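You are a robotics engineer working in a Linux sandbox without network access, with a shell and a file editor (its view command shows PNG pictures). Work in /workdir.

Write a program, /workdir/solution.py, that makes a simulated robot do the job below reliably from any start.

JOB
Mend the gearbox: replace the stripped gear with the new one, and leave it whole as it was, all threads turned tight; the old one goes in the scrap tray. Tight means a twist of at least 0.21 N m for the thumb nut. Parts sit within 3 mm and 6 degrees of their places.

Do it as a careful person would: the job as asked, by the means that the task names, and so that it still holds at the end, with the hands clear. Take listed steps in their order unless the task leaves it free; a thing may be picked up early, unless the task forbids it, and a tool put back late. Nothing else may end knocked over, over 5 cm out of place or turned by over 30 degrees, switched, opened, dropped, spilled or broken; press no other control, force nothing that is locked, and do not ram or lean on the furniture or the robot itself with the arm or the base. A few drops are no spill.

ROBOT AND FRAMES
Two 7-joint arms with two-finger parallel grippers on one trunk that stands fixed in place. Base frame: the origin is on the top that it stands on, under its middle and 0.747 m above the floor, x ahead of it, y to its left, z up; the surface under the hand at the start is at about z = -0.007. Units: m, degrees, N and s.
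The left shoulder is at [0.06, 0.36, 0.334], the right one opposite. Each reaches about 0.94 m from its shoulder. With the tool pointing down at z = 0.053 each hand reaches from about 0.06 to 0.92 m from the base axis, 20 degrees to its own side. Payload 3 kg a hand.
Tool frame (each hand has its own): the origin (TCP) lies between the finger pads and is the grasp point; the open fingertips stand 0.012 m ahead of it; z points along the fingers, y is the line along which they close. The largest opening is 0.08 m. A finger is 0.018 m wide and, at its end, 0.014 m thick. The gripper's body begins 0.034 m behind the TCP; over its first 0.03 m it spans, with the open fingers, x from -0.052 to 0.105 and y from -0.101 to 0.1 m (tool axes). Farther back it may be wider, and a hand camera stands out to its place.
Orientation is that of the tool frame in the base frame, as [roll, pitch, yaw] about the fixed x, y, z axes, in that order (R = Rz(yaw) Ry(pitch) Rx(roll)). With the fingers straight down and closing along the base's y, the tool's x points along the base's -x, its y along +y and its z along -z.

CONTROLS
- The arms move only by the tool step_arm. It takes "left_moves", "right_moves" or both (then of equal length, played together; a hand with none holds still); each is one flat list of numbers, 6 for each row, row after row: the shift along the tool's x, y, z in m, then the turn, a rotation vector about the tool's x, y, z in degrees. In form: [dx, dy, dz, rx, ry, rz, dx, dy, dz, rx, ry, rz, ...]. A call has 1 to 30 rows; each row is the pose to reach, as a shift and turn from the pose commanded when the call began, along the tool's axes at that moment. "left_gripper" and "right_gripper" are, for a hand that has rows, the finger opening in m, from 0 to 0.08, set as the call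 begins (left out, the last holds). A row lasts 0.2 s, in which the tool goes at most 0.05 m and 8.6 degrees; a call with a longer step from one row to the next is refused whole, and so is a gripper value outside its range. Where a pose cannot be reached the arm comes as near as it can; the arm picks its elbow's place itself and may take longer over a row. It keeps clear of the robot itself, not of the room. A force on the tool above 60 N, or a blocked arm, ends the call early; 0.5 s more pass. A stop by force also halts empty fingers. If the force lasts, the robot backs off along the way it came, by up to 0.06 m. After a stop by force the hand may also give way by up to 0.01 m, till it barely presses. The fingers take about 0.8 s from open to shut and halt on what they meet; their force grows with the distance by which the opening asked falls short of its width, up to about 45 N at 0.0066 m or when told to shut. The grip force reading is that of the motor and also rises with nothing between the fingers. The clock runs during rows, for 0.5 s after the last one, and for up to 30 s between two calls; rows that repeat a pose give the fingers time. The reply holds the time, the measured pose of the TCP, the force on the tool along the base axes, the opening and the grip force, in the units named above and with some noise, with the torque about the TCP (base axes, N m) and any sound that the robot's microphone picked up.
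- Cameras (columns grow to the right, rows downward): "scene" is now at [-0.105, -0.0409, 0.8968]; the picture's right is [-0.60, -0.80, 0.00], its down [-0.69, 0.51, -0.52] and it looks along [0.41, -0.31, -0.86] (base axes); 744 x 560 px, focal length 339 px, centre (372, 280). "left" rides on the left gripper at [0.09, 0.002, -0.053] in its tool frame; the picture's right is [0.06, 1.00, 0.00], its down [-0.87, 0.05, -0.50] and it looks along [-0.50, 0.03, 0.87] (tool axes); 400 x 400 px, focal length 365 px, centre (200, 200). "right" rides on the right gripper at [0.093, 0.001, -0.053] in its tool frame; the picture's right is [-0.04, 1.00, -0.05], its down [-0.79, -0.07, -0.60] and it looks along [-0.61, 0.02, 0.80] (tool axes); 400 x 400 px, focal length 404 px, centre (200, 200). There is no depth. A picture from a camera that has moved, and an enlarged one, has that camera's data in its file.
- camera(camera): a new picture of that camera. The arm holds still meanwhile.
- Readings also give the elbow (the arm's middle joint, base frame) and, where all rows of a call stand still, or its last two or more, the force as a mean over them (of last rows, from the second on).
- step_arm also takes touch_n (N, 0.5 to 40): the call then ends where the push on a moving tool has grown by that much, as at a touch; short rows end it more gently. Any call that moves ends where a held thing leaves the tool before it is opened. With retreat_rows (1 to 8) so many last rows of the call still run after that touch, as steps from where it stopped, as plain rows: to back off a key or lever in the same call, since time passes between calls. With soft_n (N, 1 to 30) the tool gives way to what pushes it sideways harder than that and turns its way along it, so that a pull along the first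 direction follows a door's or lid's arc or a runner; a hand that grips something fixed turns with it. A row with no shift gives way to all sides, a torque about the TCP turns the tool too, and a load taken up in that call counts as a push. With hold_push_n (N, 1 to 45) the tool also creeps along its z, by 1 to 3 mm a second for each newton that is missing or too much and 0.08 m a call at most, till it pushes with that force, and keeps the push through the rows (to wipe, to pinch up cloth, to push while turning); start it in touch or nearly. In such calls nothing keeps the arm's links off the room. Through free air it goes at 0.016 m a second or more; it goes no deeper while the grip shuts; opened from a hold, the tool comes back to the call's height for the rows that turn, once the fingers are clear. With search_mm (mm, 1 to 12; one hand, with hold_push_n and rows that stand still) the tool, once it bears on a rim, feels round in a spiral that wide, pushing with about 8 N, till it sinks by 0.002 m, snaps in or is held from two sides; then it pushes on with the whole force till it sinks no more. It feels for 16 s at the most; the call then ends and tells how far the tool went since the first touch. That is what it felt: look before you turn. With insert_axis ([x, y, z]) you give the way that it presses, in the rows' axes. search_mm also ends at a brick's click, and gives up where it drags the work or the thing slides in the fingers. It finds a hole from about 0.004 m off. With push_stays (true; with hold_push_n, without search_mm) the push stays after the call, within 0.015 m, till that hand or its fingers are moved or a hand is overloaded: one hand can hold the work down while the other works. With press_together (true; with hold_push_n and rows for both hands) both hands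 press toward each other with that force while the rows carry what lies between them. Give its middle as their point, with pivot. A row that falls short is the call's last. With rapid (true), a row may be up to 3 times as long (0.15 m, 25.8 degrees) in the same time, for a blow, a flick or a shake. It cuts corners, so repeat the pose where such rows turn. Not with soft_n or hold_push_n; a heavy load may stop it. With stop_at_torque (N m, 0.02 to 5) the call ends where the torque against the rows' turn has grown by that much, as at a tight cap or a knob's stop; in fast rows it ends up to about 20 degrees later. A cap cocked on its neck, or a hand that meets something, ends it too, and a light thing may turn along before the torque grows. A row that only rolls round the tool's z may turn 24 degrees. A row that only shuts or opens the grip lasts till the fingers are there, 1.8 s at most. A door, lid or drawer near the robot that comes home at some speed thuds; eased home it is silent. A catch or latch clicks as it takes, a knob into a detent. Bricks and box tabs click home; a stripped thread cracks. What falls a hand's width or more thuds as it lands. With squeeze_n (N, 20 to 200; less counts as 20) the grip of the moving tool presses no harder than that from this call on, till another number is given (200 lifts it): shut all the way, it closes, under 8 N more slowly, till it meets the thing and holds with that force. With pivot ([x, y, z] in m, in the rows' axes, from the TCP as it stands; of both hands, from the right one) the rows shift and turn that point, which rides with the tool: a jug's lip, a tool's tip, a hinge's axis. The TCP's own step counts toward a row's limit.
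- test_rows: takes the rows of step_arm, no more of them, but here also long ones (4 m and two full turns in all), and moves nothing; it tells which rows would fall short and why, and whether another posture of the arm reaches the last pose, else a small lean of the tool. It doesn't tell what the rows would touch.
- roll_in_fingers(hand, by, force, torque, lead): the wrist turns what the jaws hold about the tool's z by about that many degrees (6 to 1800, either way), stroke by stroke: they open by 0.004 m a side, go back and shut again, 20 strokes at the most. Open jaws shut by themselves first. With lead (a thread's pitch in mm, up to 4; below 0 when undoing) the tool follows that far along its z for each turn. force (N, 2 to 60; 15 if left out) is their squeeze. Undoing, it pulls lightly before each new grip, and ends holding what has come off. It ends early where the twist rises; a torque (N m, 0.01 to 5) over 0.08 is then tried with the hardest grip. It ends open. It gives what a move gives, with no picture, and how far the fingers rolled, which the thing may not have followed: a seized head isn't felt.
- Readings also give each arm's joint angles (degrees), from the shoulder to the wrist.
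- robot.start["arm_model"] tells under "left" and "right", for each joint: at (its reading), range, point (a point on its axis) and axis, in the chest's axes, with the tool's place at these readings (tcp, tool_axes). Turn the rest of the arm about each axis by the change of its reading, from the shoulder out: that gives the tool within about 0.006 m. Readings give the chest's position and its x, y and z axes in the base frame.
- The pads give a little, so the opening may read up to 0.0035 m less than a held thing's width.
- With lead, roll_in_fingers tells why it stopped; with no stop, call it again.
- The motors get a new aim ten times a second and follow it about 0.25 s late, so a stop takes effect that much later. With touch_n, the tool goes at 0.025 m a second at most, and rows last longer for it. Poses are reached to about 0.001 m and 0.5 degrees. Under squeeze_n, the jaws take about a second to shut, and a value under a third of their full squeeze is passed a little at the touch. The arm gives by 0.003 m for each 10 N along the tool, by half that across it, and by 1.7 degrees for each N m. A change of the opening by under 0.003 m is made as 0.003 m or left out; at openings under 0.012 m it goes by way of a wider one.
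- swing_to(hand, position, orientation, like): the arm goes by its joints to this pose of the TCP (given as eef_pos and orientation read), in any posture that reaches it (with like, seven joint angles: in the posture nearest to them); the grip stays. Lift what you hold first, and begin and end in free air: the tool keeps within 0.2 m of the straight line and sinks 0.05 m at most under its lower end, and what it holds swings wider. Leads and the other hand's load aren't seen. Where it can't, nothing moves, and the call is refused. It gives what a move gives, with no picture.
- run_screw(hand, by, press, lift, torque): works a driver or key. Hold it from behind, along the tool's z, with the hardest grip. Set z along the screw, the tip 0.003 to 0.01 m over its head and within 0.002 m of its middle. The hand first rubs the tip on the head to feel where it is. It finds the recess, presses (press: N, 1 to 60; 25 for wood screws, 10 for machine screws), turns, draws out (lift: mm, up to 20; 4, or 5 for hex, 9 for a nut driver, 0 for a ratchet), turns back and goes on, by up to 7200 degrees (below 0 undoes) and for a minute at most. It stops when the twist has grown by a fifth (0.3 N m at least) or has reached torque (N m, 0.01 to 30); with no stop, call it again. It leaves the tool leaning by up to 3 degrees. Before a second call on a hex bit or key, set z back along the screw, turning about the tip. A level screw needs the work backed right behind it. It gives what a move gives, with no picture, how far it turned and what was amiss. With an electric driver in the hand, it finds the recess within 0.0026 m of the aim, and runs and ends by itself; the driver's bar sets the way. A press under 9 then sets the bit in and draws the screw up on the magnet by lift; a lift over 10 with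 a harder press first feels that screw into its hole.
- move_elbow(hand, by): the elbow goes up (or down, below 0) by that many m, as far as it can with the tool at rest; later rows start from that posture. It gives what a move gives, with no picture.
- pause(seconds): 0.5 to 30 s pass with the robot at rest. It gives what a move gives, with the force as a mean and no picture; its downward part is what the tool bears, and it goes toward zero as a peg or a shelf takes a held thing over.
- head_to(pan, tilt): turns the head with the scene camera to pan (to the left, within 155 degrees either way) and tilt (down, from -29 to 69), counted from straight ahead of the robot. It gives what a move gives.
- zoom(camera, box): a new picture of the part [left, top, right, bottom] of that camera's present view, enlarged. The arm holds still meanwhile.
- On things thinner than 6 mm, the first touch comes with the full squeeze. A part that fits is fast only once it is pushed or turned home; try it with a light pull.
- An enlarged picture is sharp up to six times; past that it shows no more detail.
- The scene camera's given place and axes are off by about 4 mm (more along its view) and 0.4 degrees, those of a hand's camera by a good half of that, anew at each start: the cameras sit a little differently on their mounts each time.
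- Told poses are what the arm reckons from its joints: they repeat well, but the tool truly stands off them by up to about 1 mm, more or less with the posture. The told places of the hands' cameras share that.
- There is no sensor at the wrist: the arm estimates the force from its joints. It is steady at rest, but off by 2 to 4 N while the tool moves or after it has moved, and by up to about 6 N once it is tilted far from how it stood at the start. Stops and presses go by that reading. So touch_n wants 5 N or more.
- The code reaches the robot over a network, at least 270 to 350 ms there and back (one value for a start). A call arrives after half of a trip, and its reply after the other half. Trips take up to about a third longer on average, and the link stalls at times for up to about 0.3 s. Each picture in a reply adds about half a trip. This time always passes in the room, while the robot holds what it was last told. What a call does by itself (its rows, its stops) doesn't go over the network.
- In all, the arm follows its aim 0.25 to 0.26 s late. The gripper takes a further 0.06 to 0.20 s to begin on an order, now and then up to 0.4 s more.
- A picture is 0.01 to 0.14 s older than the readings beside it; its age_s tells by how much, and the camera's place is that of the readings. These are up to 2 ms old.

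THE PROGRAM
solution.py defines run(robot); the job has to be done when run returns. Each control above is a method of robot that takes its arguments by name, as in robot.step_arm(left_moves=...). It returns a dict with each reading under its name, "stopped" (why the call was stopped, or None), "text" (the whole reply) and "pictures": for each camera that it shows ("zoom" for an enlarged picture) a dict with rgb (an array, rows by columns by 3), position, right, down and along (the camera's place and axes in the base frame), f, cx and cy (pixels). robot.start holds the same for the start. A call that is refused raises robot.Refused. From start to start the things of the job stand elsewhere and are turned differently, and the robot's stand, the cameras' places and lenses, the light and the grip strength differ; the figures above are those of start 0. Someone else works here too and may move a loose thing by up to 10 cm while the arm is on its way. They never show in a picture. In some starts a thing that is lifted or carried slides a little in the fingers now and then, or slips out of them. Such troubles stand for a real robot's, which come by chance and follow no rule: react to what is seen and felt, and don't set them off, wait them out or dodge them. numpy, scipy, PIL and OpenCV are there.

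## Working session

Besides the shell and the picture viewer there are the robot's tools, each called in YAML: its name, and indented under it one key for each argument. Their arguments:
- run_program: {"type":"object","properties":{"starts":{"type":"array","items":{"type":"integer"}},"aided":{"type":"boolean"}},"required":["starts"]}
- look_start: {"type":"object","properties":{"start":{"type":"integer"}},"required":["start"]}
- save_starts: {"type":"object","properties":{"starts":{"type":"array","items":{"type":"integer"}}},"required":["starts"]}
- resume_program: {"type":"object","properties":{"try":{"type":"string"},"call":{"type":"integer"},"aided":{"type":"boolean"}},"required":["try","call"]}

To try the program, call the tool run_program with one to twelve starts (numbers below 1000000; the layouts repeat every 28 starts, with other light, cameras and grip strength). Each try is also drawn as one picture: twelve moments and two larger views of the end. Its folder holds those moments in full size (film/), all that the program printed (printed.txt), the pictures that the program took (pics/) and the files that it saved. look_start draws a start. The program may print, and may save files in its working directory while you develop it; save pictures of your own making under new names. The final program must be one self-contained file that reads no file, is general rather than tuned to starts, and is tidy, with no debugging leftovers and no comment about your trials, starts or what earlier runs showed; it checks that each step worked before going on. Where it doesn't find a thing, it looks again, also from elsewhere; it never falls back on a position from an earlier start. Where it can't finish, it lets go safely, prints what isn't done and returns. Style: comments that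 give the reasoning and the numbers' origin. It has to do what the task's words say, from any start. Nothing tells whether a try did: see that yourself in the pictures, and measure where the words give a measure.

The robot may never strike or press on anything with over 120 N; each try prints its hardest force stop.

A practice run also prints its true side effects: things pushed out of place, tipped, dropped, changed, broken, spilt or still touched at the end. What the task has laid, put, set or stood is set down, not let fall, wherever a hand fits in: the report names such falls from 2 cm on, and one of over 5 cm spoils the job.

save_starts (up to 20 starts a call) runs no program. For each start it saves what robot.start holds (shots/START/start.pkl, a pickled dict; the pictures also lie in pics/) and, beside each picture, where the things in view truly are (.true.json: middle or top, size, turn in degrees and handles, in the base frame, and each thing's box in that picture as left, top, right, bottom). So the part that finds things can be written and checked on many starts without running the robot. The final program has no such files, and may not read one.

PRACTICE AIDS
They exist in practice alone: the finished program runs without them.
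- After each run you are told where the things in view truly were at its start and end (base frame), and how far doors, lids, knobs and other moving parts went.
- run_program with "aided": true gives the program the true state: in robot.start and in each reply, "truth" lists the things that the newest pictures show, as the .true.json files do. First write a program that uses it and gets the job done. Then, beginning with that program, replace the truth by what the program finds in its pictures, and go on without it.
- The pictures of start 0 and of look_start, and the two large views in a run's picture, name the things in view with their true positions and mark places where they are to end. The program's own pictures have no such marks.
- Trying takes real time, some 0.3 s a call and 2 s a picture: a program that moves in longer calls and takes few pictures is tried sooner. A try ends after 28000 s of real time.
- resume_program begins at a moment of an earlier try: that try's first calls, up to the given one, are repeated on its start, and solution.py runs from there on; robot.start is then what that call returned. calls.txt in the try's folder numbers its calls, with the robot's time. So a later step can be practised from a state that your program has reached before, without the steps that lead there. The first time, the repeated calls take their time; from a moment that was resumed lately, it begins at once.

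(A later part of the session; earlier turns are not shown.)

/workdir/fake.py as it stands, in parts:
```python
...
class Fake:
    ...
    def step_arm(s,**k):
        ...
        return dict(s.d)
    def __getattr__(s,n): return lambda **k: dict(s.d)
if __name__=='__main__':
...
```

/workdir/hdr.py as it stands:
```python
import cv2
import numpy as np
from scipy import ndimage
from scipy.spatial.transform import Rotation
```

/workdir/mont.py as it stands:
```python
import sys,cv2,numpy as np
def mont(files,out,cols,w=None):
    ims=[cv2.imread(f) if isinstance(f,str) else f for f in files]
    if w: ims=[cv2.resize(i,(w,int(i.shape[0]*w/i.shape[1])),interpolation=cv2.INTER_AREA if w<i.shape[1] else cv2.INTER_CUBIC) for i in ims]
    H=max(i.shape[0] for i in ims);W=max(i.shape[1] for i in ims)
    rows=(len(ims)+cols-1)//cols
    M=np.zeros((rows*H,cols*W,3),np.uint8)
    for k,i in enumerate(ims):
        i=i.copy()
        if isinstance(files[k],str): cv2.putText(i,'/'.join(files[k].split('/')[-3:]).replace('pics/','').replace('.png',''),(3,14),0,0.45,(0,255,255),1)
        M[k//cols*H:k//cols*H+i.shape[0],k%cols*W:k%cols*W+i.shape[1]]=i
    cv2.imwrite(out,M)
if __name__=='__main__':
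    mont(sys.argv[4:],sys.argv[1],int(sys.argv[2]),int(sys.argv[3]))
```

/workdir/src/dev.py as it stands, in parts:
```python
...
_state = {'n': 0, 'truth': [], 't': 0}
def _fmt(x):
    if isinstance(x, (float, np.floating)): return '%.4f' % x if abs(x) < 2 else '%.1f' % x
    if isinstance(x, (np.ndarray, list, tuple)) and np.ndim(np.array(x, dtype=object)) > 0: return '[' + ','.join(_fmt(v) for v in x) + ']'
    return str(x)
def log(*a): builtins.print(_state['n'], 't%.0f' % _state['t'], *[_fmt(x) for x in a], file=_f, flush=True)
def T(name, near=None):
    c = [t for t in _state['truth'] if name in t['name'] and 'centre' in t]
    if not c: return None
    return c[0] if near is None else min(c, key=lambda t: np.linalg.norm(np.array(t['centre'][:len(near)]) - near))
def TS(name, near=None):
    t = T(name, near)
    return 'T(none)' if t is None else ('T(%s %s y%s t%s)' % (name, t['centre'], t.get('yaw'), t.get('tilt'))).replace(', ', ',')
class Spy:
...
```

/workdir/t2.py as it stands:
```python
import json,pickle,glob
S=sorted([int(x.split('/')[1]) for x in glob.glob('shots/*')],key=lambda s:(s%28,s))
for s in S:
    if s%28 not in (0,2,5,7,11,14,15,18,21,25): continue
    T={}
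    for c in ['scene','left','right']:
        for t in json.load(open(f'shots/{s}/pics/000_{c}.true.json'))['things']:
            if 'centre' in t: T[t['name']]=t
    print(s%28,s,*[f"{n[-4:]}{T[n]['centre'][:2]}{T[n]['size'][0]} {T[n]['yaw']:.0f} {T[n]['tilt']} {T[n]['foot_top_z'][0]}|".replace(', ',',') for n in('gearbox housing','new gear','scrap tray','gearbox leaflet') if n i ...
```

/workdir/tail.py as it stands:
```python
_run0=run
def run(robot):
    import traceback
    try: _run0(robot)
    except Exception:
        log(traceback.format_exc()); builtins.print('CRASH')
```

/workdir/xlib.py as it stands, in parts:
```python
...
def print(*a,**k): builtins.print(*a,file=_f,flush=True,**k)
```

View /workdir/v/a.png

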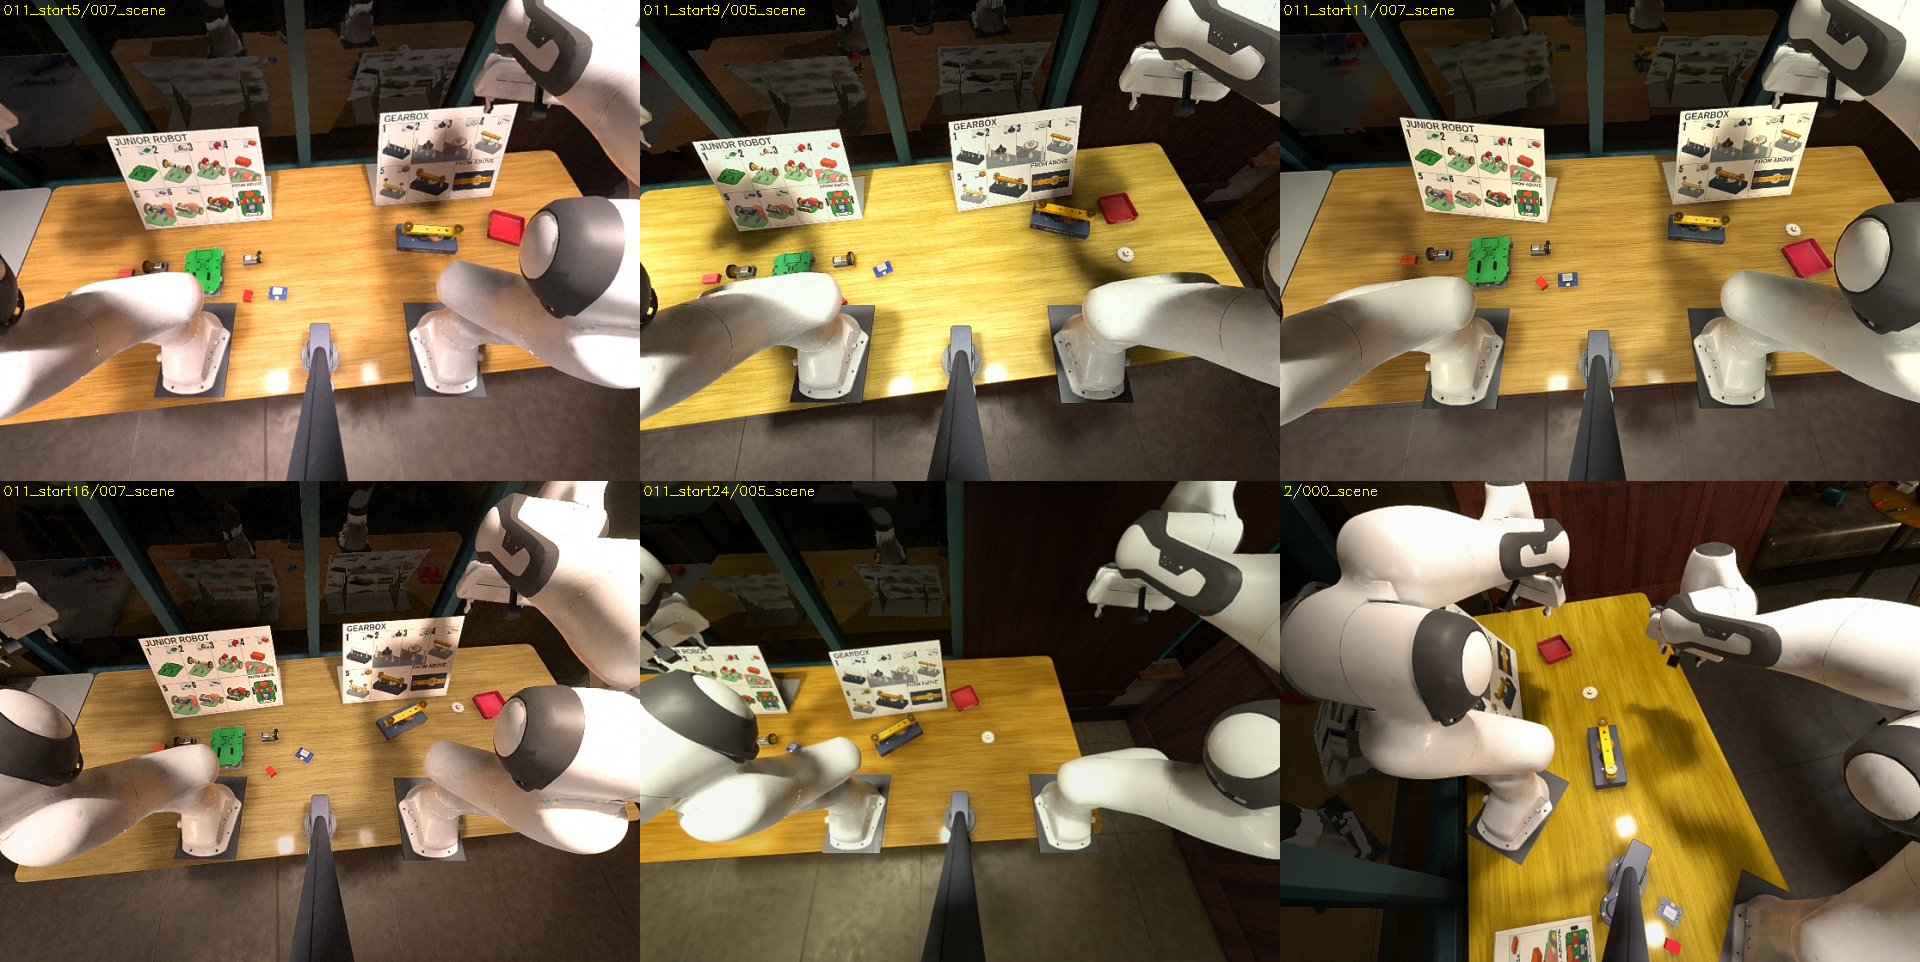

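```bash
cd /workdir && mkdir -p old && mv e[1-6].py t1.py t2.py xlib.py summ.py old/ && cp src/motion.py old/motion0.py && cat > src/motion.py <<'E'

UP = np.array([0.0, 0.0, 1.0])


class Trouble(Exception):
    """A step could not be done."""


def wrap(angle, period=360.0):
    return (angle + period / 2) % period - period / 2


def unit(angle):
    return np.stack([np.cos(np.radians(angle)), np.sin(np.radians(angle))], axis=-1)


def bearing(v):
    return np.degrees(np.arctan2(v[1], v[0]))


def length(v):
    return np.linalg.norm(v, axis=-1)


def turn(axes, angles):
    return Rotation.from_euler(axes, angles, degrees=True).as_matrix()


def at(xy, z):
    return np.array([xy[0], xy[1], z])


def tool_axes(heading, tilt=0.0):
    """Fingers down, the camera's side toward `heading`. A tilt about the line on which
    the jaws close swings the fingertips that way too, and raises the camera."""
    (c, s), (ct, st) = unit(heading), unit(tilt)
    return np.array([[c * ct, s, c * st], [s * ct, -c, s * st], [st, 0.0, -ct]])


def between(start, end, step, sweep):
    """Poses from one to the other, at most `step` metres and `sweep` degrees apart."""
    spin = Rotation.from_matrix(start[1].T @ end[1]).as_rotvec()
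    n = int(max(length(end[0] - start[0]) / step, np.degrees(length(spin)) / sweep)) + 1
    return [(start[0] + (end[0] - start[0]) * s, start[1] @ Rotation.from_rotvec(spin * s).as_matrix())
            for s in np.arange(1, n + 1) / n]


# ---------------------------------------------------------------- the arms

class Arm:
    """One arm, worked like a crane: its links stay near the upright plane through the
    shoulder. `roll` is the hand's turn against that plane, anticlockwise from above and
    0 with the camera toward the shoulder."""

    # Shoulder to wrist: 0.212 m with the elbow at its stop and 0.72 m stretched. Close
    # to either the arm throws its elbow to the side.
    STRETCH = (0.232, 0.69)

    def __init__(self, robot, side, readings):
        self.robot, self.side, self.readings = robot, side, readings
        model = robot.start["arm_model"][side]
        joints = np.array(model["point"])
        self.shoulder = joints[0] + robot.start["chest position"]
        self.inward = -np.sign(self.shoulder[1])
        self.sense = np.sign(model["axis"][0][2])  # the left arm's joints count the other way
        wrist = np.array(model["tcp"]) - joints[5]
        self.hand_length = abs(wrist @ model["axis"][6])
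        self.wrist_offset = np.sqrt(wrist @ wrist - self.hand_length ** 2)
        self.mid_roll = -self.sense * np.mean(model["range"][6])
        self.roll_span = np.ptp(model["range"][6]) / 2 - 25  # the elbow's place uses up some
        self.aim_p, self.aim_R = self.p, self.R

    def reading(self, name):
        return np.array(self.readings[f"{self.side}_{name}"])

    @property
    def p(self):
        return self.reading("eef_pos")

    @property
    def R(self):
        return turn("xyz", self.reading("orientation"))

    @property
    def opening(self):
        return float(self.reading("opening"))

    def azimuth(self, p):
        return bearing(p[:2] - self.shoulder[:2])

    def radius(self, p):
        return length(p[:2] - self.shoulder[:2])

    def place(self, azimuth, radius, z):
        return at(self.shoulder[:2] + radius * unit(azimuth), z)

    def roll_for(self, p, heading):
        return self.mid_roll + wrap(heading - 180 - self.azimuth(p) - self.mid_roll)

    def heading_for(self, p, roll):
        return self.azimuth(p) + 180 + roll

    def stance(self):
        """The commanded pose as place, heading and tilt."""
        x = self.aim_R[:, 0]
        return self.aim_p.copy(), bearing(x), np.degrees(np.arcsin(x[2]))

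    def wrist(self, p, R):
        """The wrist stands off the tool's axis on the side of the elbow, which is some
        0.3 m over the shoulder."""
        top = p - self.hand_length * R[:, 2]
        side = R[:, :2] @ (R[:, :2].T @ (self.shoulder + 0.3 * UP - top))
        return top + self.wrist_offset * side / length(side)

    def too_near(self, p, R):
        return self.radius(self.wrist(p, R)) < self.STRETCH[0]

    def reaches(self, p, R):
        return (not self.too_near(p, R) and length(self.wrist(p, R) - self.shoulder) < self.STRETCH[1]
                and abs(self.roll_for(p, bearing(R[:, 0])) - self.mid_roll) < self.roll_span)

    def play(self, poses, grip=None, **options):
        """Runs through these base-frame poses, a row each; tells why it stopped, if it did."""
        while poses:
            rows = []
            for p, R in poses[:30]:
                spin = Rotation.from_matrix(self.aim_R.T @ R).as_rotvec(degrees=True)
                if rows and length(spin - rows[-1][3:]) > 90:
                    break  # rotation vectors jump at half a turn
                rows.append(np.r_[self.aim_R.T @ (p - self.aim_p), spin])
            order = {f"{self.side}_moves": np.round(np.ravel(rows), 6).tolist()}
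            if grip is not None:
                order[f"{self.side}_gripper"] = float(min(grip, 0.08))
            reply = self.robot.step_arm(**order, **options)
            self.readings.update(reply)
            self.aim_p, self.aim_R = poses[len(rows) - 1]
            if reply["stopped"] or "hold_push_n" in options:
                self.resync(1.0)
            if reply["stopped"]:
                return reply["stopped"]
            poses, grip = poses[len(rows):], None
        return None

    def resync(self, share=0.5):
        """Rows count from the commanded pose, which isn't told. In free air the measured
        pose scatters about it, so my reckoning of it is drawn part way there."""
        self.aim_p = self.aim_p + share * (self.p - self.aim_p)
        off = Rotation.from_matrix(self.aim_R.T @ self.R).as_rotvec()
        self.aim_R = self.aim_R @ Rotation.from_rotvec(share * off).as_matrix()

    def line(self, p, R=None, step=0.03, grip=None, **options):
        """A straight move at `step` metres a row."""
        end = (p, self.aim_R if R is None else R)
        return self.play(between((self.aim_p, self.aim_R), end, step, 8), grip, **options)

    def jaws(self, opening, **options):
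        self.play([(self.aim_p, self.aim_R)], opening, **options)

    def spin(self, angle, step=22.5, grip=None, z=None, **options):
        """Works the jaws, then goes to height z, then rolls anticlockwise by angle."""
        poses = [] if grip is None else [(self.aim_p, self.aim_R)]
        p = self.aim_p
        if z is not None:
            p = at(p, z)
            poses.append((p, self.aim_R))
        angle *= 0.99999  # so that half a turn fits into one call
        n = int(np.ceil(abs(angle) / step))
        poses += [(p, self.aim_R @ turn("z", -angle * i / n)) for i in range(1, n + 1)]
        return self.play(poses, grip, **options)

    def arc(self, start, end):
        """Poses from one stance to another, swinging round the shoulder and bulging
        outward where the arm would have to fold too far."""
        a, b = [np.array([self.azimuth(p), self.radius(p), p[2], self.roll_for(p, heading), tilt])
                for p, heading, tilt in (start, end)]
        d = b - a
        way = length([np.radians(d[0]) * max(a[1], b[1]), d[1], d[2]])
        n = int(max(way / 0.04, np.hypot(d[0] + d[3], d[4]) / 7.5)) + 1
        poses = []
        for azimuth, radius, z, roll, tilt in a + np.outer(np.arange(1, n) / n, d):
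            R = tool_axes(azimuth + 180 + roll, tilt)
            while length(self.wrist(self.place(azimuth, radius, z), R) - self.shoulder) < self.STRETCH[0]:
                radius += 0.003
            poses.append((self.place(azimuth, radius, z), R))
        return poses + [(end[0], tool_axes(*end[1:]))]

    def follow(self, poses, grip=None, step=0.045):
        """A move through free air, which has to arrive."""
        path = [(self.aim_p, self.aim_R)]
        for pose in poses:
            path += between(path[-1], pose, step, 8.3)
        stopped = self.play(path[1:], grip)
        short = length(self.p - path[-1][0]) > 0.005
        self.resync(1.0 if short else 0.5)
        if stopped or short:
            raise Trouble(f"the {self.side} arm did not get to its place ({stopped})")

    def tuck(self, azimuth):
        """Stands the arm up, elbow in the crane's plane, the hand high over all on the table."""
        self.line(at(self.aim_p, max(self.aim_p[2], 0.40)), step=0.04)
        like = [self.sense * azimuth, -30, 0, 120, 0, 90, 0]
        reply = self.robot.swing_to(hand=self.side, position=self.place(azimuth, 0.30, 0.56).tolist(),
                                    orientation=[180.0, 0.0, float(wrap(azimuth + 180))],
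                                    like=[float(q) for q in like])
        self.readings.update(reply)
        self.resync(1.0)
E
cat > e7.py <<'E'
def run(robot):
    robot=Spy(robot); rd=dict(robot.start)
    R=Arm(robot,'right',rd); L=Arm(robot,'left',rd)
    def travel(a,p,h,t=0,over=0,grip=None):
        s=a.stance(); z=max(over,s[0][2],p[2])
        w=[s,(at(s[0],z),s[1],s[2]),(at(p,z),h,t),(p,h,t)]
        a.follow([x for i in range(3) for x in a.arc(w[i],w[i+1])],grip)
    def pic(tag,cam='right'): _state['tag']=tag; return robot.camera(camera=cam)['pictures'][cam]
    for a in sorted((R,L),key=lambda a:-a.p[1]*a.inward):
        a.tuck(15*a.inward); log(a.side,a.reading('joint angles'),a.reading('elbow'))
    _state['tag']='survey'; robot.head_to(pan=0,tilt=62); P=pic('survey','scene')
    for name,w in(('housing',0.16),('new gear',0.09),('scrap',0.12)):
        t=T(name)
        if t:
            d=np.array(t['centre'])-P['position']; z=d@P['along']; u=P['cx']+P['f']*(d@P['right'])/z; v=P['cy']+P['f']*(d@P['down'])/z; w=max(w*P['f']/z,45)
            _state['tag']='zoom '+name; robot.zoom(camera='scene',box=[int(max(u-w,0)),int(v-w),int(min(u+w,743)),int(v+w)])
    H=T('housing'); c=np.array(H['centre'][:2]); A=L if T('gearbox leaflet') and T('gearbox leaflet')['centre'][1]>0.5 else R
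    for az in ((-60,-15,30) if A is R else (20,-25)):
        travel(A,A.place(az,0.38,0.40),az+180,33); pic('sweep',A.side); log(A.reading('joint angles'))
    az=A.azimuth(c)
    travel(A,A.place(az,A.radius(c)+0.045,0.31),az+180,33); pic('top',A.side); log(A.reading('joint angles'))
    if A.radius(c)>0.30: return
    def nuts():
        H=T('housing'); k=H['size'][0]/0.19; return [np.array(H['centre'][:2])+s*0.076*k*unit(H['yaw']) for s in(-1,1)],k,H['foot_top_z'][0]
    home,k,z0=nuts()
    def drag(i,goal,arc):
        N,_,_=nuts(); a=N[i].copy(); piv=a+(N[1-i]-a)*0.171/0.152; y0=bearing(a-piv); path=[(a.copy(),0)]
        n=int(length(goal-a)/0.008)+1; p0=piv.copy()
        for s in np.arange(1,n+1)/n:
            a=N[i]+(goal-N[i])*s
            if arc: a=p0+(a-p0)/length(a-p0)*((1-s)*length(N[i]-p0)+s*length(goal-p0))
            piv=a+(piv-a)/length(piv-a)*0.171*k; path.append((a,wrap(bearing(a-piv)-y0)))
        zb=T('thumb nut',N[i])['foot_top_z'][0]
        for tilt in range(0,60,5):
            z=zb+0.004+0.012*np.cos(np.radians(tilt))+0.009*np.sin(np.radians(tilt))
            hs=[A.heading_for(N[i],r) for r in(0,15,-15,30,-30) if all(A.reaches(at(p,z),tool_axes(A.heading_for(N[i],r)+d,tilt)) for p,d in path)]
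            if hs: break
        h=hs[0]; travel(A,at(N[i],z+0.04),h,tilt,grip=0.05); A.line(at(N[i],z),step=0.012); A.resync(); f0=A.reading('ft_force')
        st=lambda tag: log(tag,'F',A.reading('ft_force')-f0,'M',A.reading('ft_torque'),'o',A.opening,A.reading('joint angles'))
        A.jaws(0); st('grip tilt %d'%tilt); A.line(at(N[i],z+0.005),step=0.002); st('lift'); pic('lifted',A.side); log(TS('housing'),T('housing')['foot_top_z'],z0)
        s=A.play([(at(p,z+0.005),tool_axes(h+d,tilt)) for p,d in path[1:]]); st('moved %s'%s); pic('lifted',A.side); log(TS('housing'))
        A.line(at(goal,z),step=0.002); A.jaws(0.05); A.line(at(goal,z+0.08)); A.resync(); pic('walked',A.side)
        M,_,_=nuts(); log('got',M[i]-goal,'turn',wrap(bearing(M[i]-M[1-i])-y0),'planned',path[-1][1],TS('housing'),TS('thumb nut',M[0]),TS('thumb nut',M[1]))
    far=int(A.radius(home[1])>A.radius(home[0])+0.05); u=(home[far]-home[1-far])/0.152/k
    shift=0.10*u+0.04*unit(az)
    log(TS('housing'),TS('thumb nut',home[0]),TS('thumb nut',home[1]))
    for goal,first in(([p+shift for p in home],far),(home,1-far)):
        for j in range(3): drag((first+j)%2,goal[(first+j)%2],j>0)
        log('ERR',np.array(nuts()[0])-goal)
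E
cat > build.sh <<'E'
#!/bin/bash
cd /workdir; cat hdr.py "$@" tail.py > solution.py
E
chmod +x build.sh; ./build.sh src/motion.py src/dev.py e7.py
python3 - <<'E'
import re
s=open('/workdir/fake.py').read()
s=s.replace("    def __getattr__(s,n)","    def camera(s,camera): return dict(s.d,pictures={camera:s.start['pictures'][camera]})\n    def swing_to(s,hand,position,orientation,like=None):\n        s.d[hand+'_eef_pos']=position; s.d[hand+'_orientation']=orientation; return dict(s.d)\n    def __getattr__(s,n)")
open('/workdir/fake.py','w').write(s)
E
python3 fake.py 25 18 8 && grep -E "grip|Error" /tmp/fk/log.txt | cut -c1-60
```

```text
25 ok 97.99999999999997
18 ok 100.79999999999998
8 ok 96.39999999999996
20 t22 grip tilt 15 F [0.0000,0.0000,0.0000] M [0.0000,0.000
31 t37 grip tilt 15 F [0.0000,0.0000,0.0000] M [0.0000,0.000
42 t51 grip tilt 15 F [0.0000,0.0000,0.0000] M [0.0000,0.000
53 t66 grip tilt 15 F [0.0000,0.0000,0.0000] M [0.0000,0.000
64 t78 grip tilt 15 F [0.0000,0.0000,0.0000] M [0.0000,0.000
75 t90 grip tilt 15 F [0.0000,0.0000,0.0000] M [0.0000,0.000
```

run_program:
  starts: [25,18,12,2]
  aided: true

```text
start 25: the program ran to its end; ended at 124 s after 82 calls; force stops 0; side effects: none; picture: runs/013_start25/film.png
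truly, at the start (base frame, m): gearbox housing middle [0.219, -0.322, 0.044], turned -80.0 degrees; step gear middle [0.216, -0.308, 0.049], turned -80.0 degrees; gear bridge middle [0.219, -0.322, 0.072], turned -80.0 degrees; thumb nut middle [0.207, -0.249, 0.085], turned -80.0 degrees; thumb nut middle [0.231, -0.395, 0.088], turned -40.0 degrees; stripped gear middle [0.222, -0.343, 0.054], turned -80.0 degrees; scrap tray top [0.237, -0.685, 0.002], turned -111.0 degrees; scrap tray middle [0.237, -0.685, 0.012], turned -111.0 degrees; wheel motor middle [0.342, 0.27, 0.025], turned -96.0 degrees
truly, at the end (base frame, m): gearbox housing middle [0.218, -0.322, 0.044], turned -81.0 degrees; step gear middle [0.216, -0.307, 0.049], turned -81.0 degrees; new gear middle [0.296, -0.515, 0.009], turned -20.0 degrees; gear bridge middle [0.218, -0.322, 0.072], turned -81.0 degrees; thumb nut middle [0.206, -0.249, 0.085], turned -76.0 degrees; thumb nut middle [0.23, -0.395, 0.088], turned -44.0 degrees; stripped gear middle [0.221, -0.342, 0.054], turned -81.0 degrees; gearbox leaflet middle [0.517, -0.513, 0.14], turned -94.0 degrees; scrap tray middle [0.237, -0.685, 0.012], turned -111.0 degrees
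truly, parts that move: motor pinion turns from 0 (shut) to 360 (open) degrees: -0 at the start, -0 to -0 on the way, 0 at the end

start 18: the program ran to its end; ended at 125 s after 82 calls; force stops 0; side effects: none; picture: runs/013_start18/film.png
truly, at the start (base frame, m): gearbox housing middle [0.115, -0.175, 0.042], turned -111.0 degrees; step gear middle [0.12, -0.161, 0.047], turned -111.0 degrees; new gear middle [0.401, -0.213, 0.008], turned -18.0 degrees; gear bridge middle [0.115, -0.175, 0.069], turned -111.0 degrees; thumb nut middle [0.141, -0.108, 0.083], turned 37.0 degrees; thumb nut middle [0.089, -0.243, 0.084], turned 34.0 degrees; stripped gear middle [0.108, -0.194, 0.052], turned -111.0 degrees; scrap tray top [0.374, -0.423, 0.001], turned 156.0 degrees; gearbox leaflet middle [0.582, -0.156, 0.128], turned -98.0 degrees; scrap tray middle [0.374, -0.423, 0.011], turned 156.0 degrees
truly, at the end (base frame, m): gearbox housing middle [0.114, -0.177, 0.042], turned -111.0 degrees; new gear middle [0.401, -0.213, 0.008], turned -18.0 degrees; gear bridge middle [0.115, -0.176, 0.069], turned -111.0 degrees; thumb nut middle [0.089, -0.244, 0.084], turned 34.0 degrees; scrap tray top [0.374, -0.423, 0.001], turned 156.0 degrees; scrap tray middle [0.374, -0.423, 0.011], turned 156.0 degrees
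truly, parts that move: motor pinion turns from 0 (shut) to 360 (open) degrees: 0 at the start, 0 to 0 on the way, 0 at the end

start 12: the program ran to its end; ended at 123 s after 82 calls; force stops 0; side effects: none; picture: runs/013_start12/film.png
truly, at the start (base frame, m): gearbox housing middle [0.34, -0.29, 0.045], turned -99.0 degrees; step gear middle [0.343, -0.273, 0.051], turned -99.0 degrees; new gear middle [0.275, -0.671, 0.006], turned -42.0 degrees; gear bridge middle [0.34, -0.29, 0.075], turned -99.0 degrees; thumb nut middle [0.353, -0.209, 0.093], turned -170.0 degrees; thumb nut middle [0.328, -0.371, 0.09], turned -99.0 degrees; stripped gear middle [0.337, -0.312, 0.056], turned -99.0 degrees; gearbox leaflet middle [0.547, -0.414, 0.134], turned -88.0 degrees; motor pinion middle [0.348, -0.239, 0.039], turned to 0.0 degrees (shut 0.0, open 360.0); scrap tray middle [0.259, -0.514, 0.009], turned -9.0 degrees
truly, at the end (base frame, m): gearbox housing middle [0.341, -0.291, 0.045], turned -99.0 degrees; step gear middle [0.343, -0.275, 0.051], turned -99.0 degrees; new gear middle [0.275, -0.671, 0.006], turned -42.0 degrees; gear bridge middle [0.341, -0.291, 0.075], turned -99.0 degrees; thumb nut middle [0.354, -0.211, 0.093], turned -172.0 degrees; thumb nut middle [0.327, -0.372, 0.09], turned -98.0 degrees; stripped gear middle [0.337, -0.314, 0.056], turned -99.0 degrees; scrap tray top [0.259, -0.514, -0.001], turned -9.0 degrees; motor pinion middle [0.349, -0.24, 0.039], turned to 0.0 degrees (shut 0.0, open 360.0); scrap tray middle [0.259, -0.514, 0.009], turned -9.0 degrees; gearbox leaflet middle [0.55, -0.414, 0.134], turned -88.0 degrees
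truly, parts that move: motor pinion turns from 0 (shut) to 360 (open) degrees: 0 at the start, 0 to 0 on the way, 0 at the end

start 2: the program ran to its end; ended at 111 s after 80 calls; force stops 0; side effects: none; picture: runs/013_start2/film.png
truly, at the start (base frame, m): gearbox housing middle [0.28, 0.199, 0.049], turned 35.0 degrees; step gear middle [0.266, 0.19, 0.054], turned 35.0 degrees; new gear middle [0.481, 0.365, 0.011], turned -62.0 degrees; gear bridge middle [0.28, 0.199, 0.078], turned 35.0 degrees; thumb nut middle [0.214, 0.153, 0.095], turned -172.0 degrees; thumb nut middle [0.345, 0.245, 0.093], turned 35.0 degrees; stripped gear middle [0.298, 0.212, 0.059], turned 35.0 degrees; scrap tray top [0.6, 0.584, 0.004], turned 57.0 degrees; gearbox leaflet middle [0.298, 0.66, 0.136], turned 39.0 degrees; scrap tray middle [0.6, 0.584, 0.014], turned 57.0 degrees
truly, at the end (base frame, m): gearbox housing middle [0.281, 0.199, 0.049], turned 35.0 degrees; step gear middle [0.268, 0.19, 0.054], turned 35.0 degrees; new gear middle [0.481, 0.365, 0.011], turned -62.0 degrees; gear bridge middle [0.281, 0.199, 0.078], turned 35.0 degrees; thumb nut middle [0.216, 0.154, 0.095], turned -169.0 degrees; thumb nut middle [0.347, 0.245, 0.093], turned 35.0 degrees; stripped gear middle [0.299, 0.212, 0.059], turned 35.0 degrees; motor pinion middle [0.24, 0.171, 0.043], turned to 0.0 degrees (shut 0.0, open 360.0); gearbox leaflet middle [0.298, 0.66, 0.136], turned 39.0 degrees
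truly, parts that move: motor pinion turns from 0 (shut) to 360 (open) degrees: -0 at the start, -0 to -0 on the way, 0 at the end
```

```bash
cd /workdir && sed -i "s/return '%.4f' % x if abs(x) < 2 else '%.1f' % x/return '%g' % round(x, 4 if abs(x) < 2 else 1)/" src/dev.py; f(){ sed -E 's/([0-9]\.[0-9]*[1-9])0+\b/\1/g; s/\.0+\b//g; s/thumb //g'; }; head -24 runs/013_start25/log.txt | f | cut -c1-210; for s in 18 12 2; do echo; grep -E "got|ERR|grip" runs/013_start$s/log.txt | f | cut -c1-62; done; python3 mont.py v/a.png 3 640 runs/013_start{25,18,12,2}/pics/006_scene.png runs/013_start25/film/0[24]*; ls runs/013_start25/pics runs/013_start25/film| grep png | tr '\n' ' '
```

```text
2 t4 left [14.6,-42.8,0.2,123.3,0.1,99.2,-0.1] [-0.0891,0.3991,0.6221]
4 t9 right [14.4,-42.6,0.4,123.1,0.3,99.5,-0.2] [-0.0882,-0.3981,0.623]
10 t17 [-18.7,-12.3,-38,117.1,-4.4,105.7,6.1]
12 t21 [1.7,-10.2,-15.4,117.4,-1.7,105.3,2.4]
14 t24 [22.2,-9.9,7.4,117.4,0.6,105.2,-0.9]
16 t28 [17.1,-38.5,-3.4,155.6,-1.4,96.1,1.7]
16 t28 T(housing [0.219,-0.322,0.044] y-80 t0) T(nut [0.207,-0.249,0.085] y-80 t0) T(nut [0.231,-0.395,0.088] y-40 t0)
19 t35 grip tilt 40 F [0.6,-0.7,-0.1] M [-0.09,0.33,-0.01] o 0.0269 [28.1,-4.2,9.1,167.4,1.2,56.6,-1.1]
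20 t36 lift F [-0.7,-2.7,-15.9] M [0,0.51,-0.24] o 0.0266 [28.1,-4.8,9,167.7,1.4,57,-1.3]
21 t36 T(housing [0.219,-0.323,0.045] y-80 t1) [-0.002,0.092] -0.001
22 t41 moved None F [-0.9,-2.8,-17.1] M [-0.07,0.35,0] o 0.0262 [32,5.6,13.4,152.5,12,60.9,9.1]
23 t41 T(housing [0.232,-0.214,0.047] y-87 t2)
27 t46 got [0.0017,0.0023] turn -8 planned -10 T(housing [0.232,-0.213,0.044] y-88 t0) T(nut [0.229,-0.14,0.085] y-86 t0) T(nut [0.236,-0.287,0.088] y-48 t0)
30 t52 grip tilt 35 F [-0.1,-1.7,-0.9] M [-0.2,0.25,0.23] o 0.0262 [19.3,-7.8,3.6,169.7,0.7,53.2,-0.6]
31 t54 lift F [-0.9,2.7,-16.2] M [-0.42,0.22,0.27] o 0.0262 [19.4,-8.3,3.7,169.9,0.6,53.5,-0.2]
32 t54 T(housing [0.232,-0.214,0.045] y-88 t0) [-0.002,0.091] -0.001
33 t56 moved None F [-1.6,0.2,-15.3] M [-0.53,0.06,-0.03] o 0.0262 [19.2,-6.8,4.2,166.9,-4.1,54.8,-2.5]
34 t56 T(housing [0.243,-0.216,0.047] y-81 t2)
38 t61 got [0.0012,-0.001] turn 7 planned 6.4 T(housing [0.243,-0.215,0.044] y-81 t0) T(nut [0.231,-0.142,0.085] y-80 t0) T(nut [0.255,-0.288,0.088] y-39 t0)
41 t68 grip tilt 15 F [-0.7,1,1.1] M [-0.2,0.18,0.36] o 0.028 [34.9,-6.4,18.2,168,4.3,33.2,-3.1]
42 t69 lift F [0.5,-1,-12.6] M [-0.16,0.32,0.22] o 0.028 [34.9,-6.7,18.1,168.1,4.6,33.5,-3.5]
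43 t69 T(housing [0.243,-0.215,0.045] y-81 t0) [-0.001,0.091] -0.001
44 t71 moved None F [-0.5,-0.9,-12.7] M [-0.13,0.05,0.14] o 0.028 [35.3,-7.1,18.5,168.5,4.3,33.2,-3.4]
45 t71 T(housing [0.241,-0.215,0.045] y-80 t0)

19 t33 grip tilt 15 F [0.6,0.1,0.1] M [-0.28,-0.25,-0.09] o 0.
27 t44 got [-0.0032,-0.0067] turn 0 planned 0.7206 T(housing [
30 t51 grip tilt 20 F [2.3,-1,-1.3] M [-0.27,-0.25,0.06] o 0.0
38 t59 got [-0.0022,-0.0047] turn 0 planned 0.2284 T(housing [
41 t65 grip tilt 0 F [-1.9,-0.1,1] M [-0.05,-0.14,-0.08] o 0.0
49 t74 got [-0.0012,-0.0037] turn 0 planned -0.1374 T(housing 
49 t74 ERR [[-0.0012,-0.0037],[-0.0012,-0.0037]]
52 t82 grip tilt 55 F [-3.5,0.4,0.6] M [-0.61,-0.31,0.17] o 0.
60 t94 got [0.0002,-0.0014] turn 1 planned 0.6878 T(housing [0
63 t101 grip tilt 15 F [1.3,1.2,0.2] M [-0.31,-0.34,-0.07] o 0
71 t109 got [0,-0.002] turn -1 planned -0.6495 T(housing [0.11
74 t115 grip tilt 55 F [-1.4,0.2,1.4] M [-0.63,-0.08,-0.01] o 
82 t124 got [-0.001,-0.002] turn 0 planned -0.255 T(housing [0
82 t124 ERR [[-0.001,-0.002],[-0.001,-0.002]]

19 t34 grip tilt 0 F [0.4,2.3,-0.9] M [-0.07,0.04,-0.03] o 0.0
27 t45 got [0.0011,-0.0005] turn -9 planned -8.3 T(housing [0.
30 t51 grip tilt 5 F [-0.5,0.6,0.5] M [-0.37,0.01,0] o 0.0313 
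38 t60 got [0.0006,-0.0025] turn 9 planned 7.6 T(housing [0.39
41 t66 grip tilt 0 F [-0.2,0.4,0.2] M [0.09,0.11,-0.16] o 0.03
49 t74 got [0.0006,-0.0005] turn 0 planned 0.2857 T(housing [0
49 t74 ERR [[0.0006,-0.0005],[0.0006,-0.0005]]
52 t81 grip tilt 15 F [-0.3,0.5,0.2] M [-0.02,0.14,-0.15] o 0.
60 t92 got [-0.0008,-0.0038] turn -7 planned -8.5 T(housing [0
63 t99 grip tilt 0 F [0,-0.5,-0.1] M [0.01,0.2,-0.08] o 0.0299
71 t108 got [0.0014,0.0028] turn 6 planned 6.2 T(housing [0.34
74 t114 grip tilt 15 F [-0.3,-2.7,1.2] M [0.41,0.03,-0.01] o 0
82 t122 got [0.001,-0.001] turn 1 planned 0.5967 T(housing [0.
82 t122 ERR [[0.001,-0.001],[0.001,-0.001]]

17 t26 grip tilt 20 F [-0.4,-0.1,0.4] M [0.04,-0.1,0.02] o 0.0
25 t36 got [-0.0015,-0.0027] turn 10 planned 9.4 T(housing [0.
28 t42 grip tilt 15 F [0.3,0.1,0] M [0.18,-0.04,0.05] o 0.0308
36 t51 got [0.0008,0.0001] turn -9 planned -8.5 T(housing [0.2
39 t57 grip tilt 5 F [-1.1,-0.4,0] M [0,0.12,0.01] o 0.0308 [4
47 t64 got [-0.0004,-0.001] turn -1 planned -1.013 T(housing [
47 t64 ERR [[-0.0004,-0.001],[-0.0004,-0.001]]
50 t70 grip tilt 5 F [0.7,0.1,0.6] M [-0.07,0.34,0.18] o 0.029
58 t81 got [0.0017,0.0004] turn 4 planned 9.5 T(housing [0.285
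61 t87 grip tilt 20 F [-0.3,0.3,0.1] M [0.02,0.05,0.01] o 0.02
69 t96 got [-0.001,0] turn -4 planned -3.8 T(housing [0.279,0.
72 t102 grip tilt 5 F [-0.3,-0.3,0.3] M [0.3,0.1,-0.08] o 0.03
80 t111 got [0.001,0] turn 0 planned -0.1827 T(housing [0.281,
80 t111 ERR [[0.001,0],[0.001,0]]
00_0s.png 01_11s.png 02_17s.png 03_32s.png 04_43s.png 05_56s.png 06_61s.png 07_73s.png 08_84s.png 09_97s.png 10_112s.png 11_124s.png 000_left.png 000_right.png 000_scene.png 008_scene.png 009_zoom.png 010_zoom.png 013_right.png 015_right.png 018_right.png 020_right.png 026_right.png 029_right.png 034_right.png 040_right.png 043_right.png 048_right.png 054_right.png 056_right.png 061_right.png 067_right.png 070_right.png 075_right.png 081_right.png 084_right.png 088_right.png 094_right.png 097_right.png 101_right.png [ WARN:0@0.007] global loadsave.cpp:275 findDecoder imread_('runs/013_start25/pics/006_scene.png'): can't open/read file: check file path/integrity
[ WARN:0@0.007] global loadsave.cpp:275 findDecoder imread_('runs/013_start18/pics/006_scene.png'): can't open/read file: check file path/integrity
[ WARN:0@0.007] global loadsave.cpp:275 findDecoder imread_('runs/013_start12/pics/006_scene.png'): can't open/read file: check file path/integrity
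[ WARN:0@0.007] global loadsave.cpp:275 findDecoder imread_('runs/013_start2/pics/006_scene.png'): can't open/read file: check file path/integrity
Traceback (most recent call last):
  File "/workdir/mont.py", line 14, in <module>
    mont(sys.argv[4:],sys.argv[1],int(sys.argv[2]),int(sys.argv[3]))
    ~~~~^^^^^^^^^^^^^^^^^^^^^^^^^^^^^^^^^^^^^^^^^^^^^^^^^^^^^^^^^^^^
  File "/workdir/mont.py", line 4, in mont
    if w: ims=[cv2.resize(i,(w,int(i.shape[0]*w/i.shape[1])),interpolation=cv2.INTER_AREA if w<i.shape[1] else cv2.INTER_CUBIC) for i in ims]
                                   ^^^^^^^
AttributeError: 'NoneType' object has no attribute 'shape'
```

View /workdir/v/a.png

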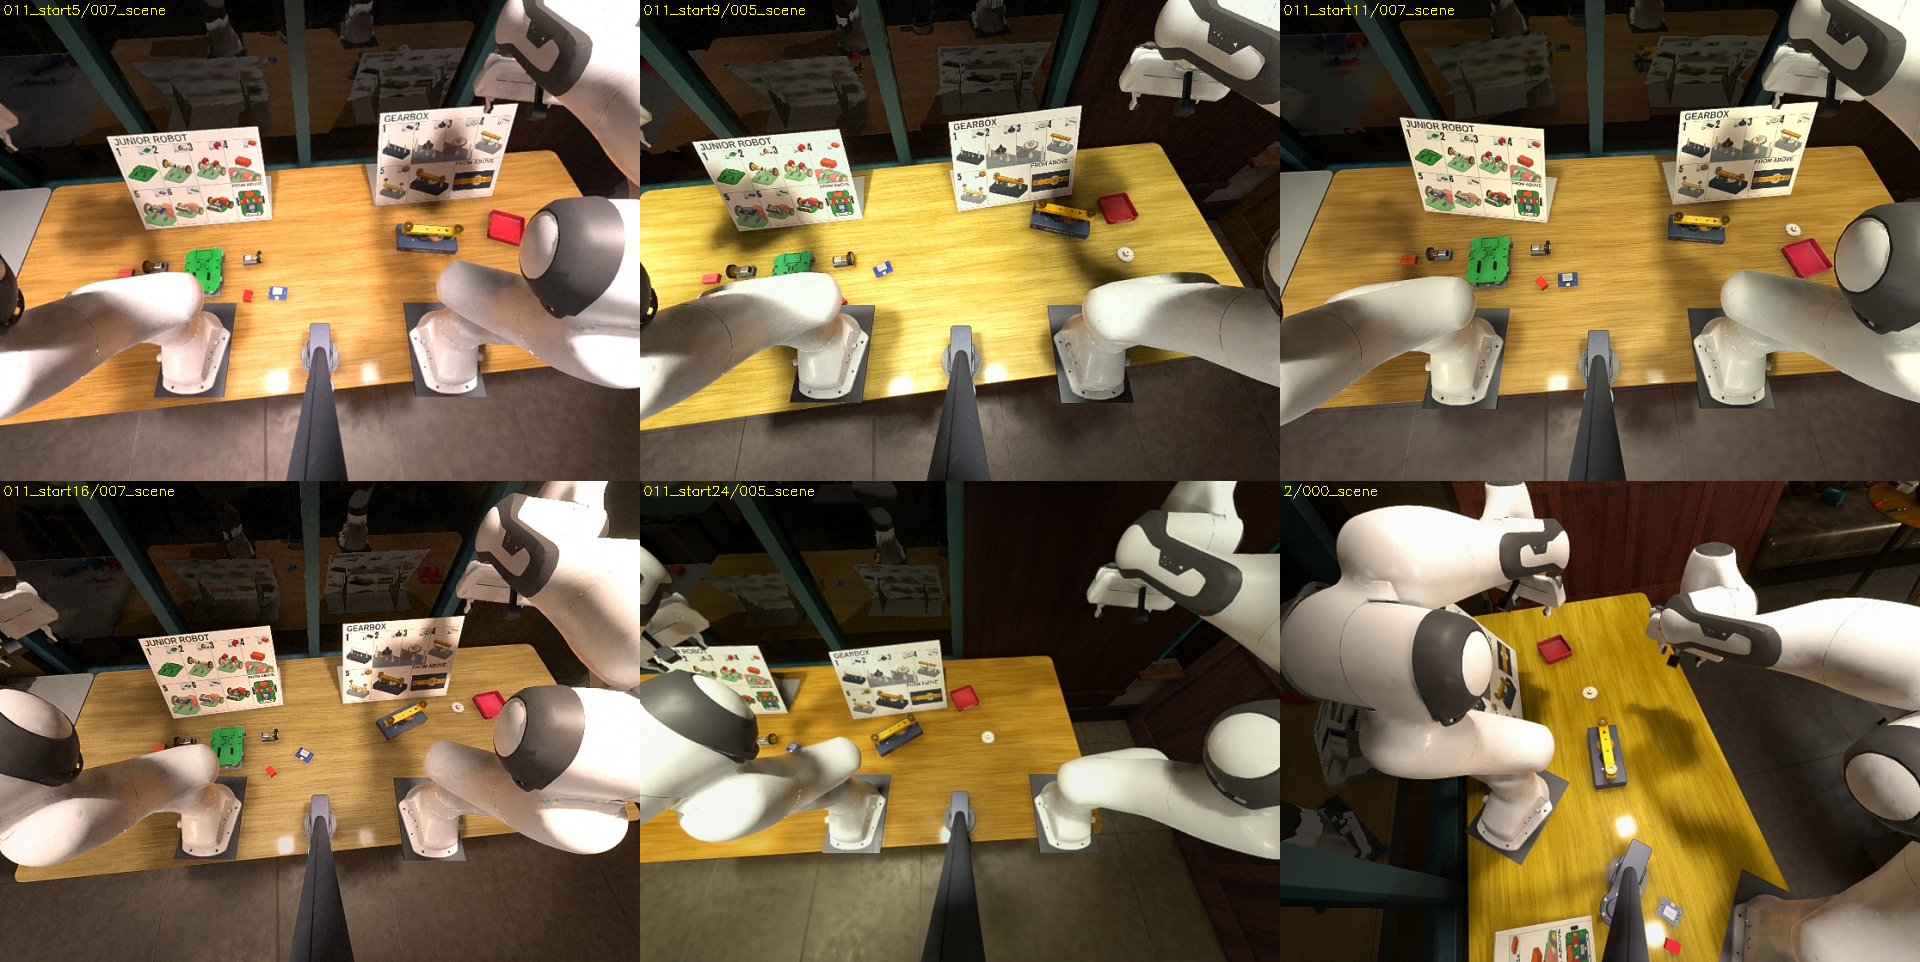

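```bash
cd /workdir && f(){ sed -E 's/([0-9]\.[0-9]*[1-9])0+\b/\1/g; s/\.0+\b//g; s/thumb //g'; }; sed -n '8,25p' runs/013_start18/log.txt | f | cut -c1-75; python3 mont.py v/a.png 3 560 runs/013_start{25,18,12,2}/pics/00[3-9]_scene.png runs/013_start25/film/03* runs/013_start18/film/08*; python3 -c "
import cv2;print(cv2.imread('runs/013_start25/pics/009_zoom.png').shape)"
```

```text
19 t33 grip tilt 15 F [0.6,0.1,0.1] M [-0.28,-0.25,-0.09] o 0.0271 [42.6,-8
20 t34 lift F [1.9,5.1,-13.9] M [-0.27,-0.25,-0.15] o 0.0271 [42.9,-8.9,32.
21 t34 T(housing [0.115,-0.175,0.043] y-111 t0) [-0.003,0.088] -0.002
22 t39 moved None F [-2.6,-5.8,-13] M [-0.41,-0.37,-0.18] o 0.0257 [40.2,11
23 t39 T(housing [0.159,-0.05,0.042] y-111 t0)
27 t44 got [-0.0032,-0.0067] turn 0 planned 0.7206 T(housing [0.159,-0.05,0
30 t51 grip tilt 20 F [2.3,-1,-1.3] M [-0.27,-0.25,0.06] o 0.0275 [41.1,-8.
31 t52 lift F [3.3,3.7,-19.2] M [-0.28,-0.15,-0.01] o 0.0275 [41.3,-8.7,34.
32 t52 T(housing [0.158,-0.051,0.043] y-111 t0) [-0.002,0.088] -0.002
33 t54 moved None F [0.8,-11.3,-10.5] M [-0.12,0.18,-0.13] o 0.0275 [40.8,-
34 t54 T(housing [0.16,-0.048,0.043] y-111 t1)
38 t59 got [-0.0022,-0.0047] turn 0 planned 0.2284 T(housing [0.16,-0.048,0
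41 t65 grip tilt 0 F [-1.9,-0.1,1] M [-0.05,-0.14,-0.08] o 0.0257 [37.4,7.7
42 t67 lift F [0.9,3.1,-13.1] M [0.14,-0.2,-0.09] o 0.0257 [37.2,7.3,31.6,1
43 t67 T(housing [0.16,-0.048,0.043] y-111 t0) [-0.003,0.088] -0.002
44 t69 moved None F [-4.9,-11,-8.5] M [-0.13,-0.22,-0.03] o 0.0257 [37.3,7.
45 t69 T(housing [0.161,-0.047,0.042] y-111 t0)
49 t74 got [-0.0012,-0.0037] turn 0 planned -0.1374 T(housing [0.161,-0.047
(560, 744, 3)
```

View /workdir/v/a.png

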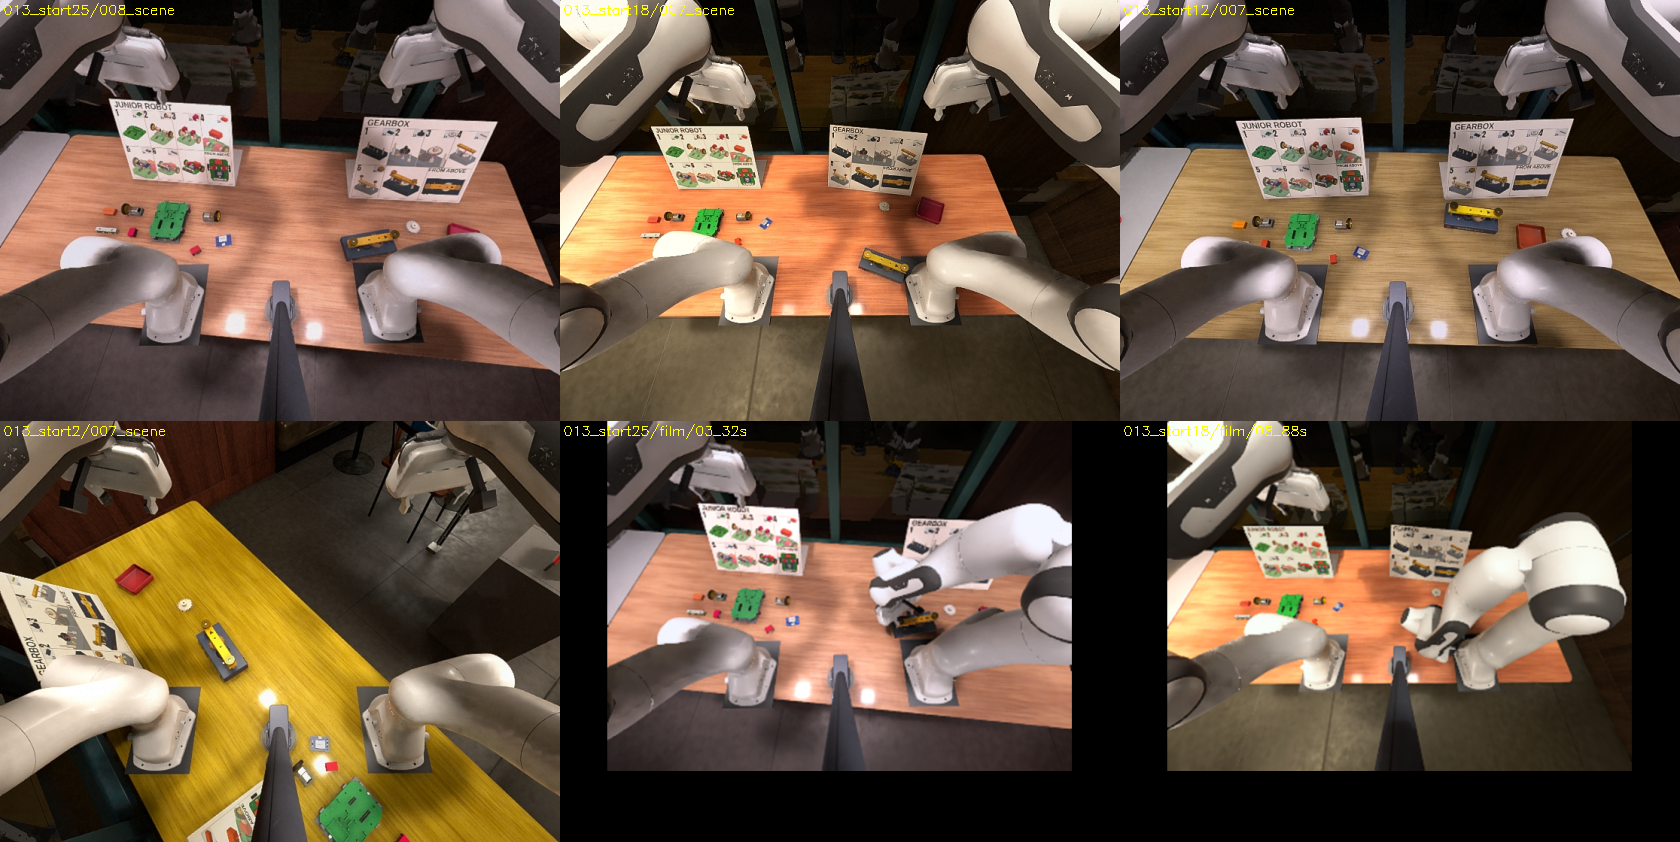

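```bash
cd /workdir && python3 - <<'E'
s=open('e7.py').read()
a=s.index("    for name,w in(('housing'"); b=s.index("    H=T('housing'); c=")
s=s[:a]+'''    for y in (-0.58,-0.05,0.48):
        d=np.array([0.33,y,0])-P['position']; z=d@P['along']; u=P['cx']+P['f']*(d@P['right'])/z; v=P['cy']+P['f']*(d@P['down'])/z; u=int(np.clip(u,140,604)); v=int(v)
        _state['tag']='tile'; robot.zoom(camera='scene',box=[u-140,v-105,u+140,v+106])
'''+s[b:s.index("    if A.radius(c)>0.30")]
open('e8.py','w').write(s)
E
./build.sh src/motion.py src/dev.py e8.py; python3 fake.py 25
```

```text
25 ok 16.2
```

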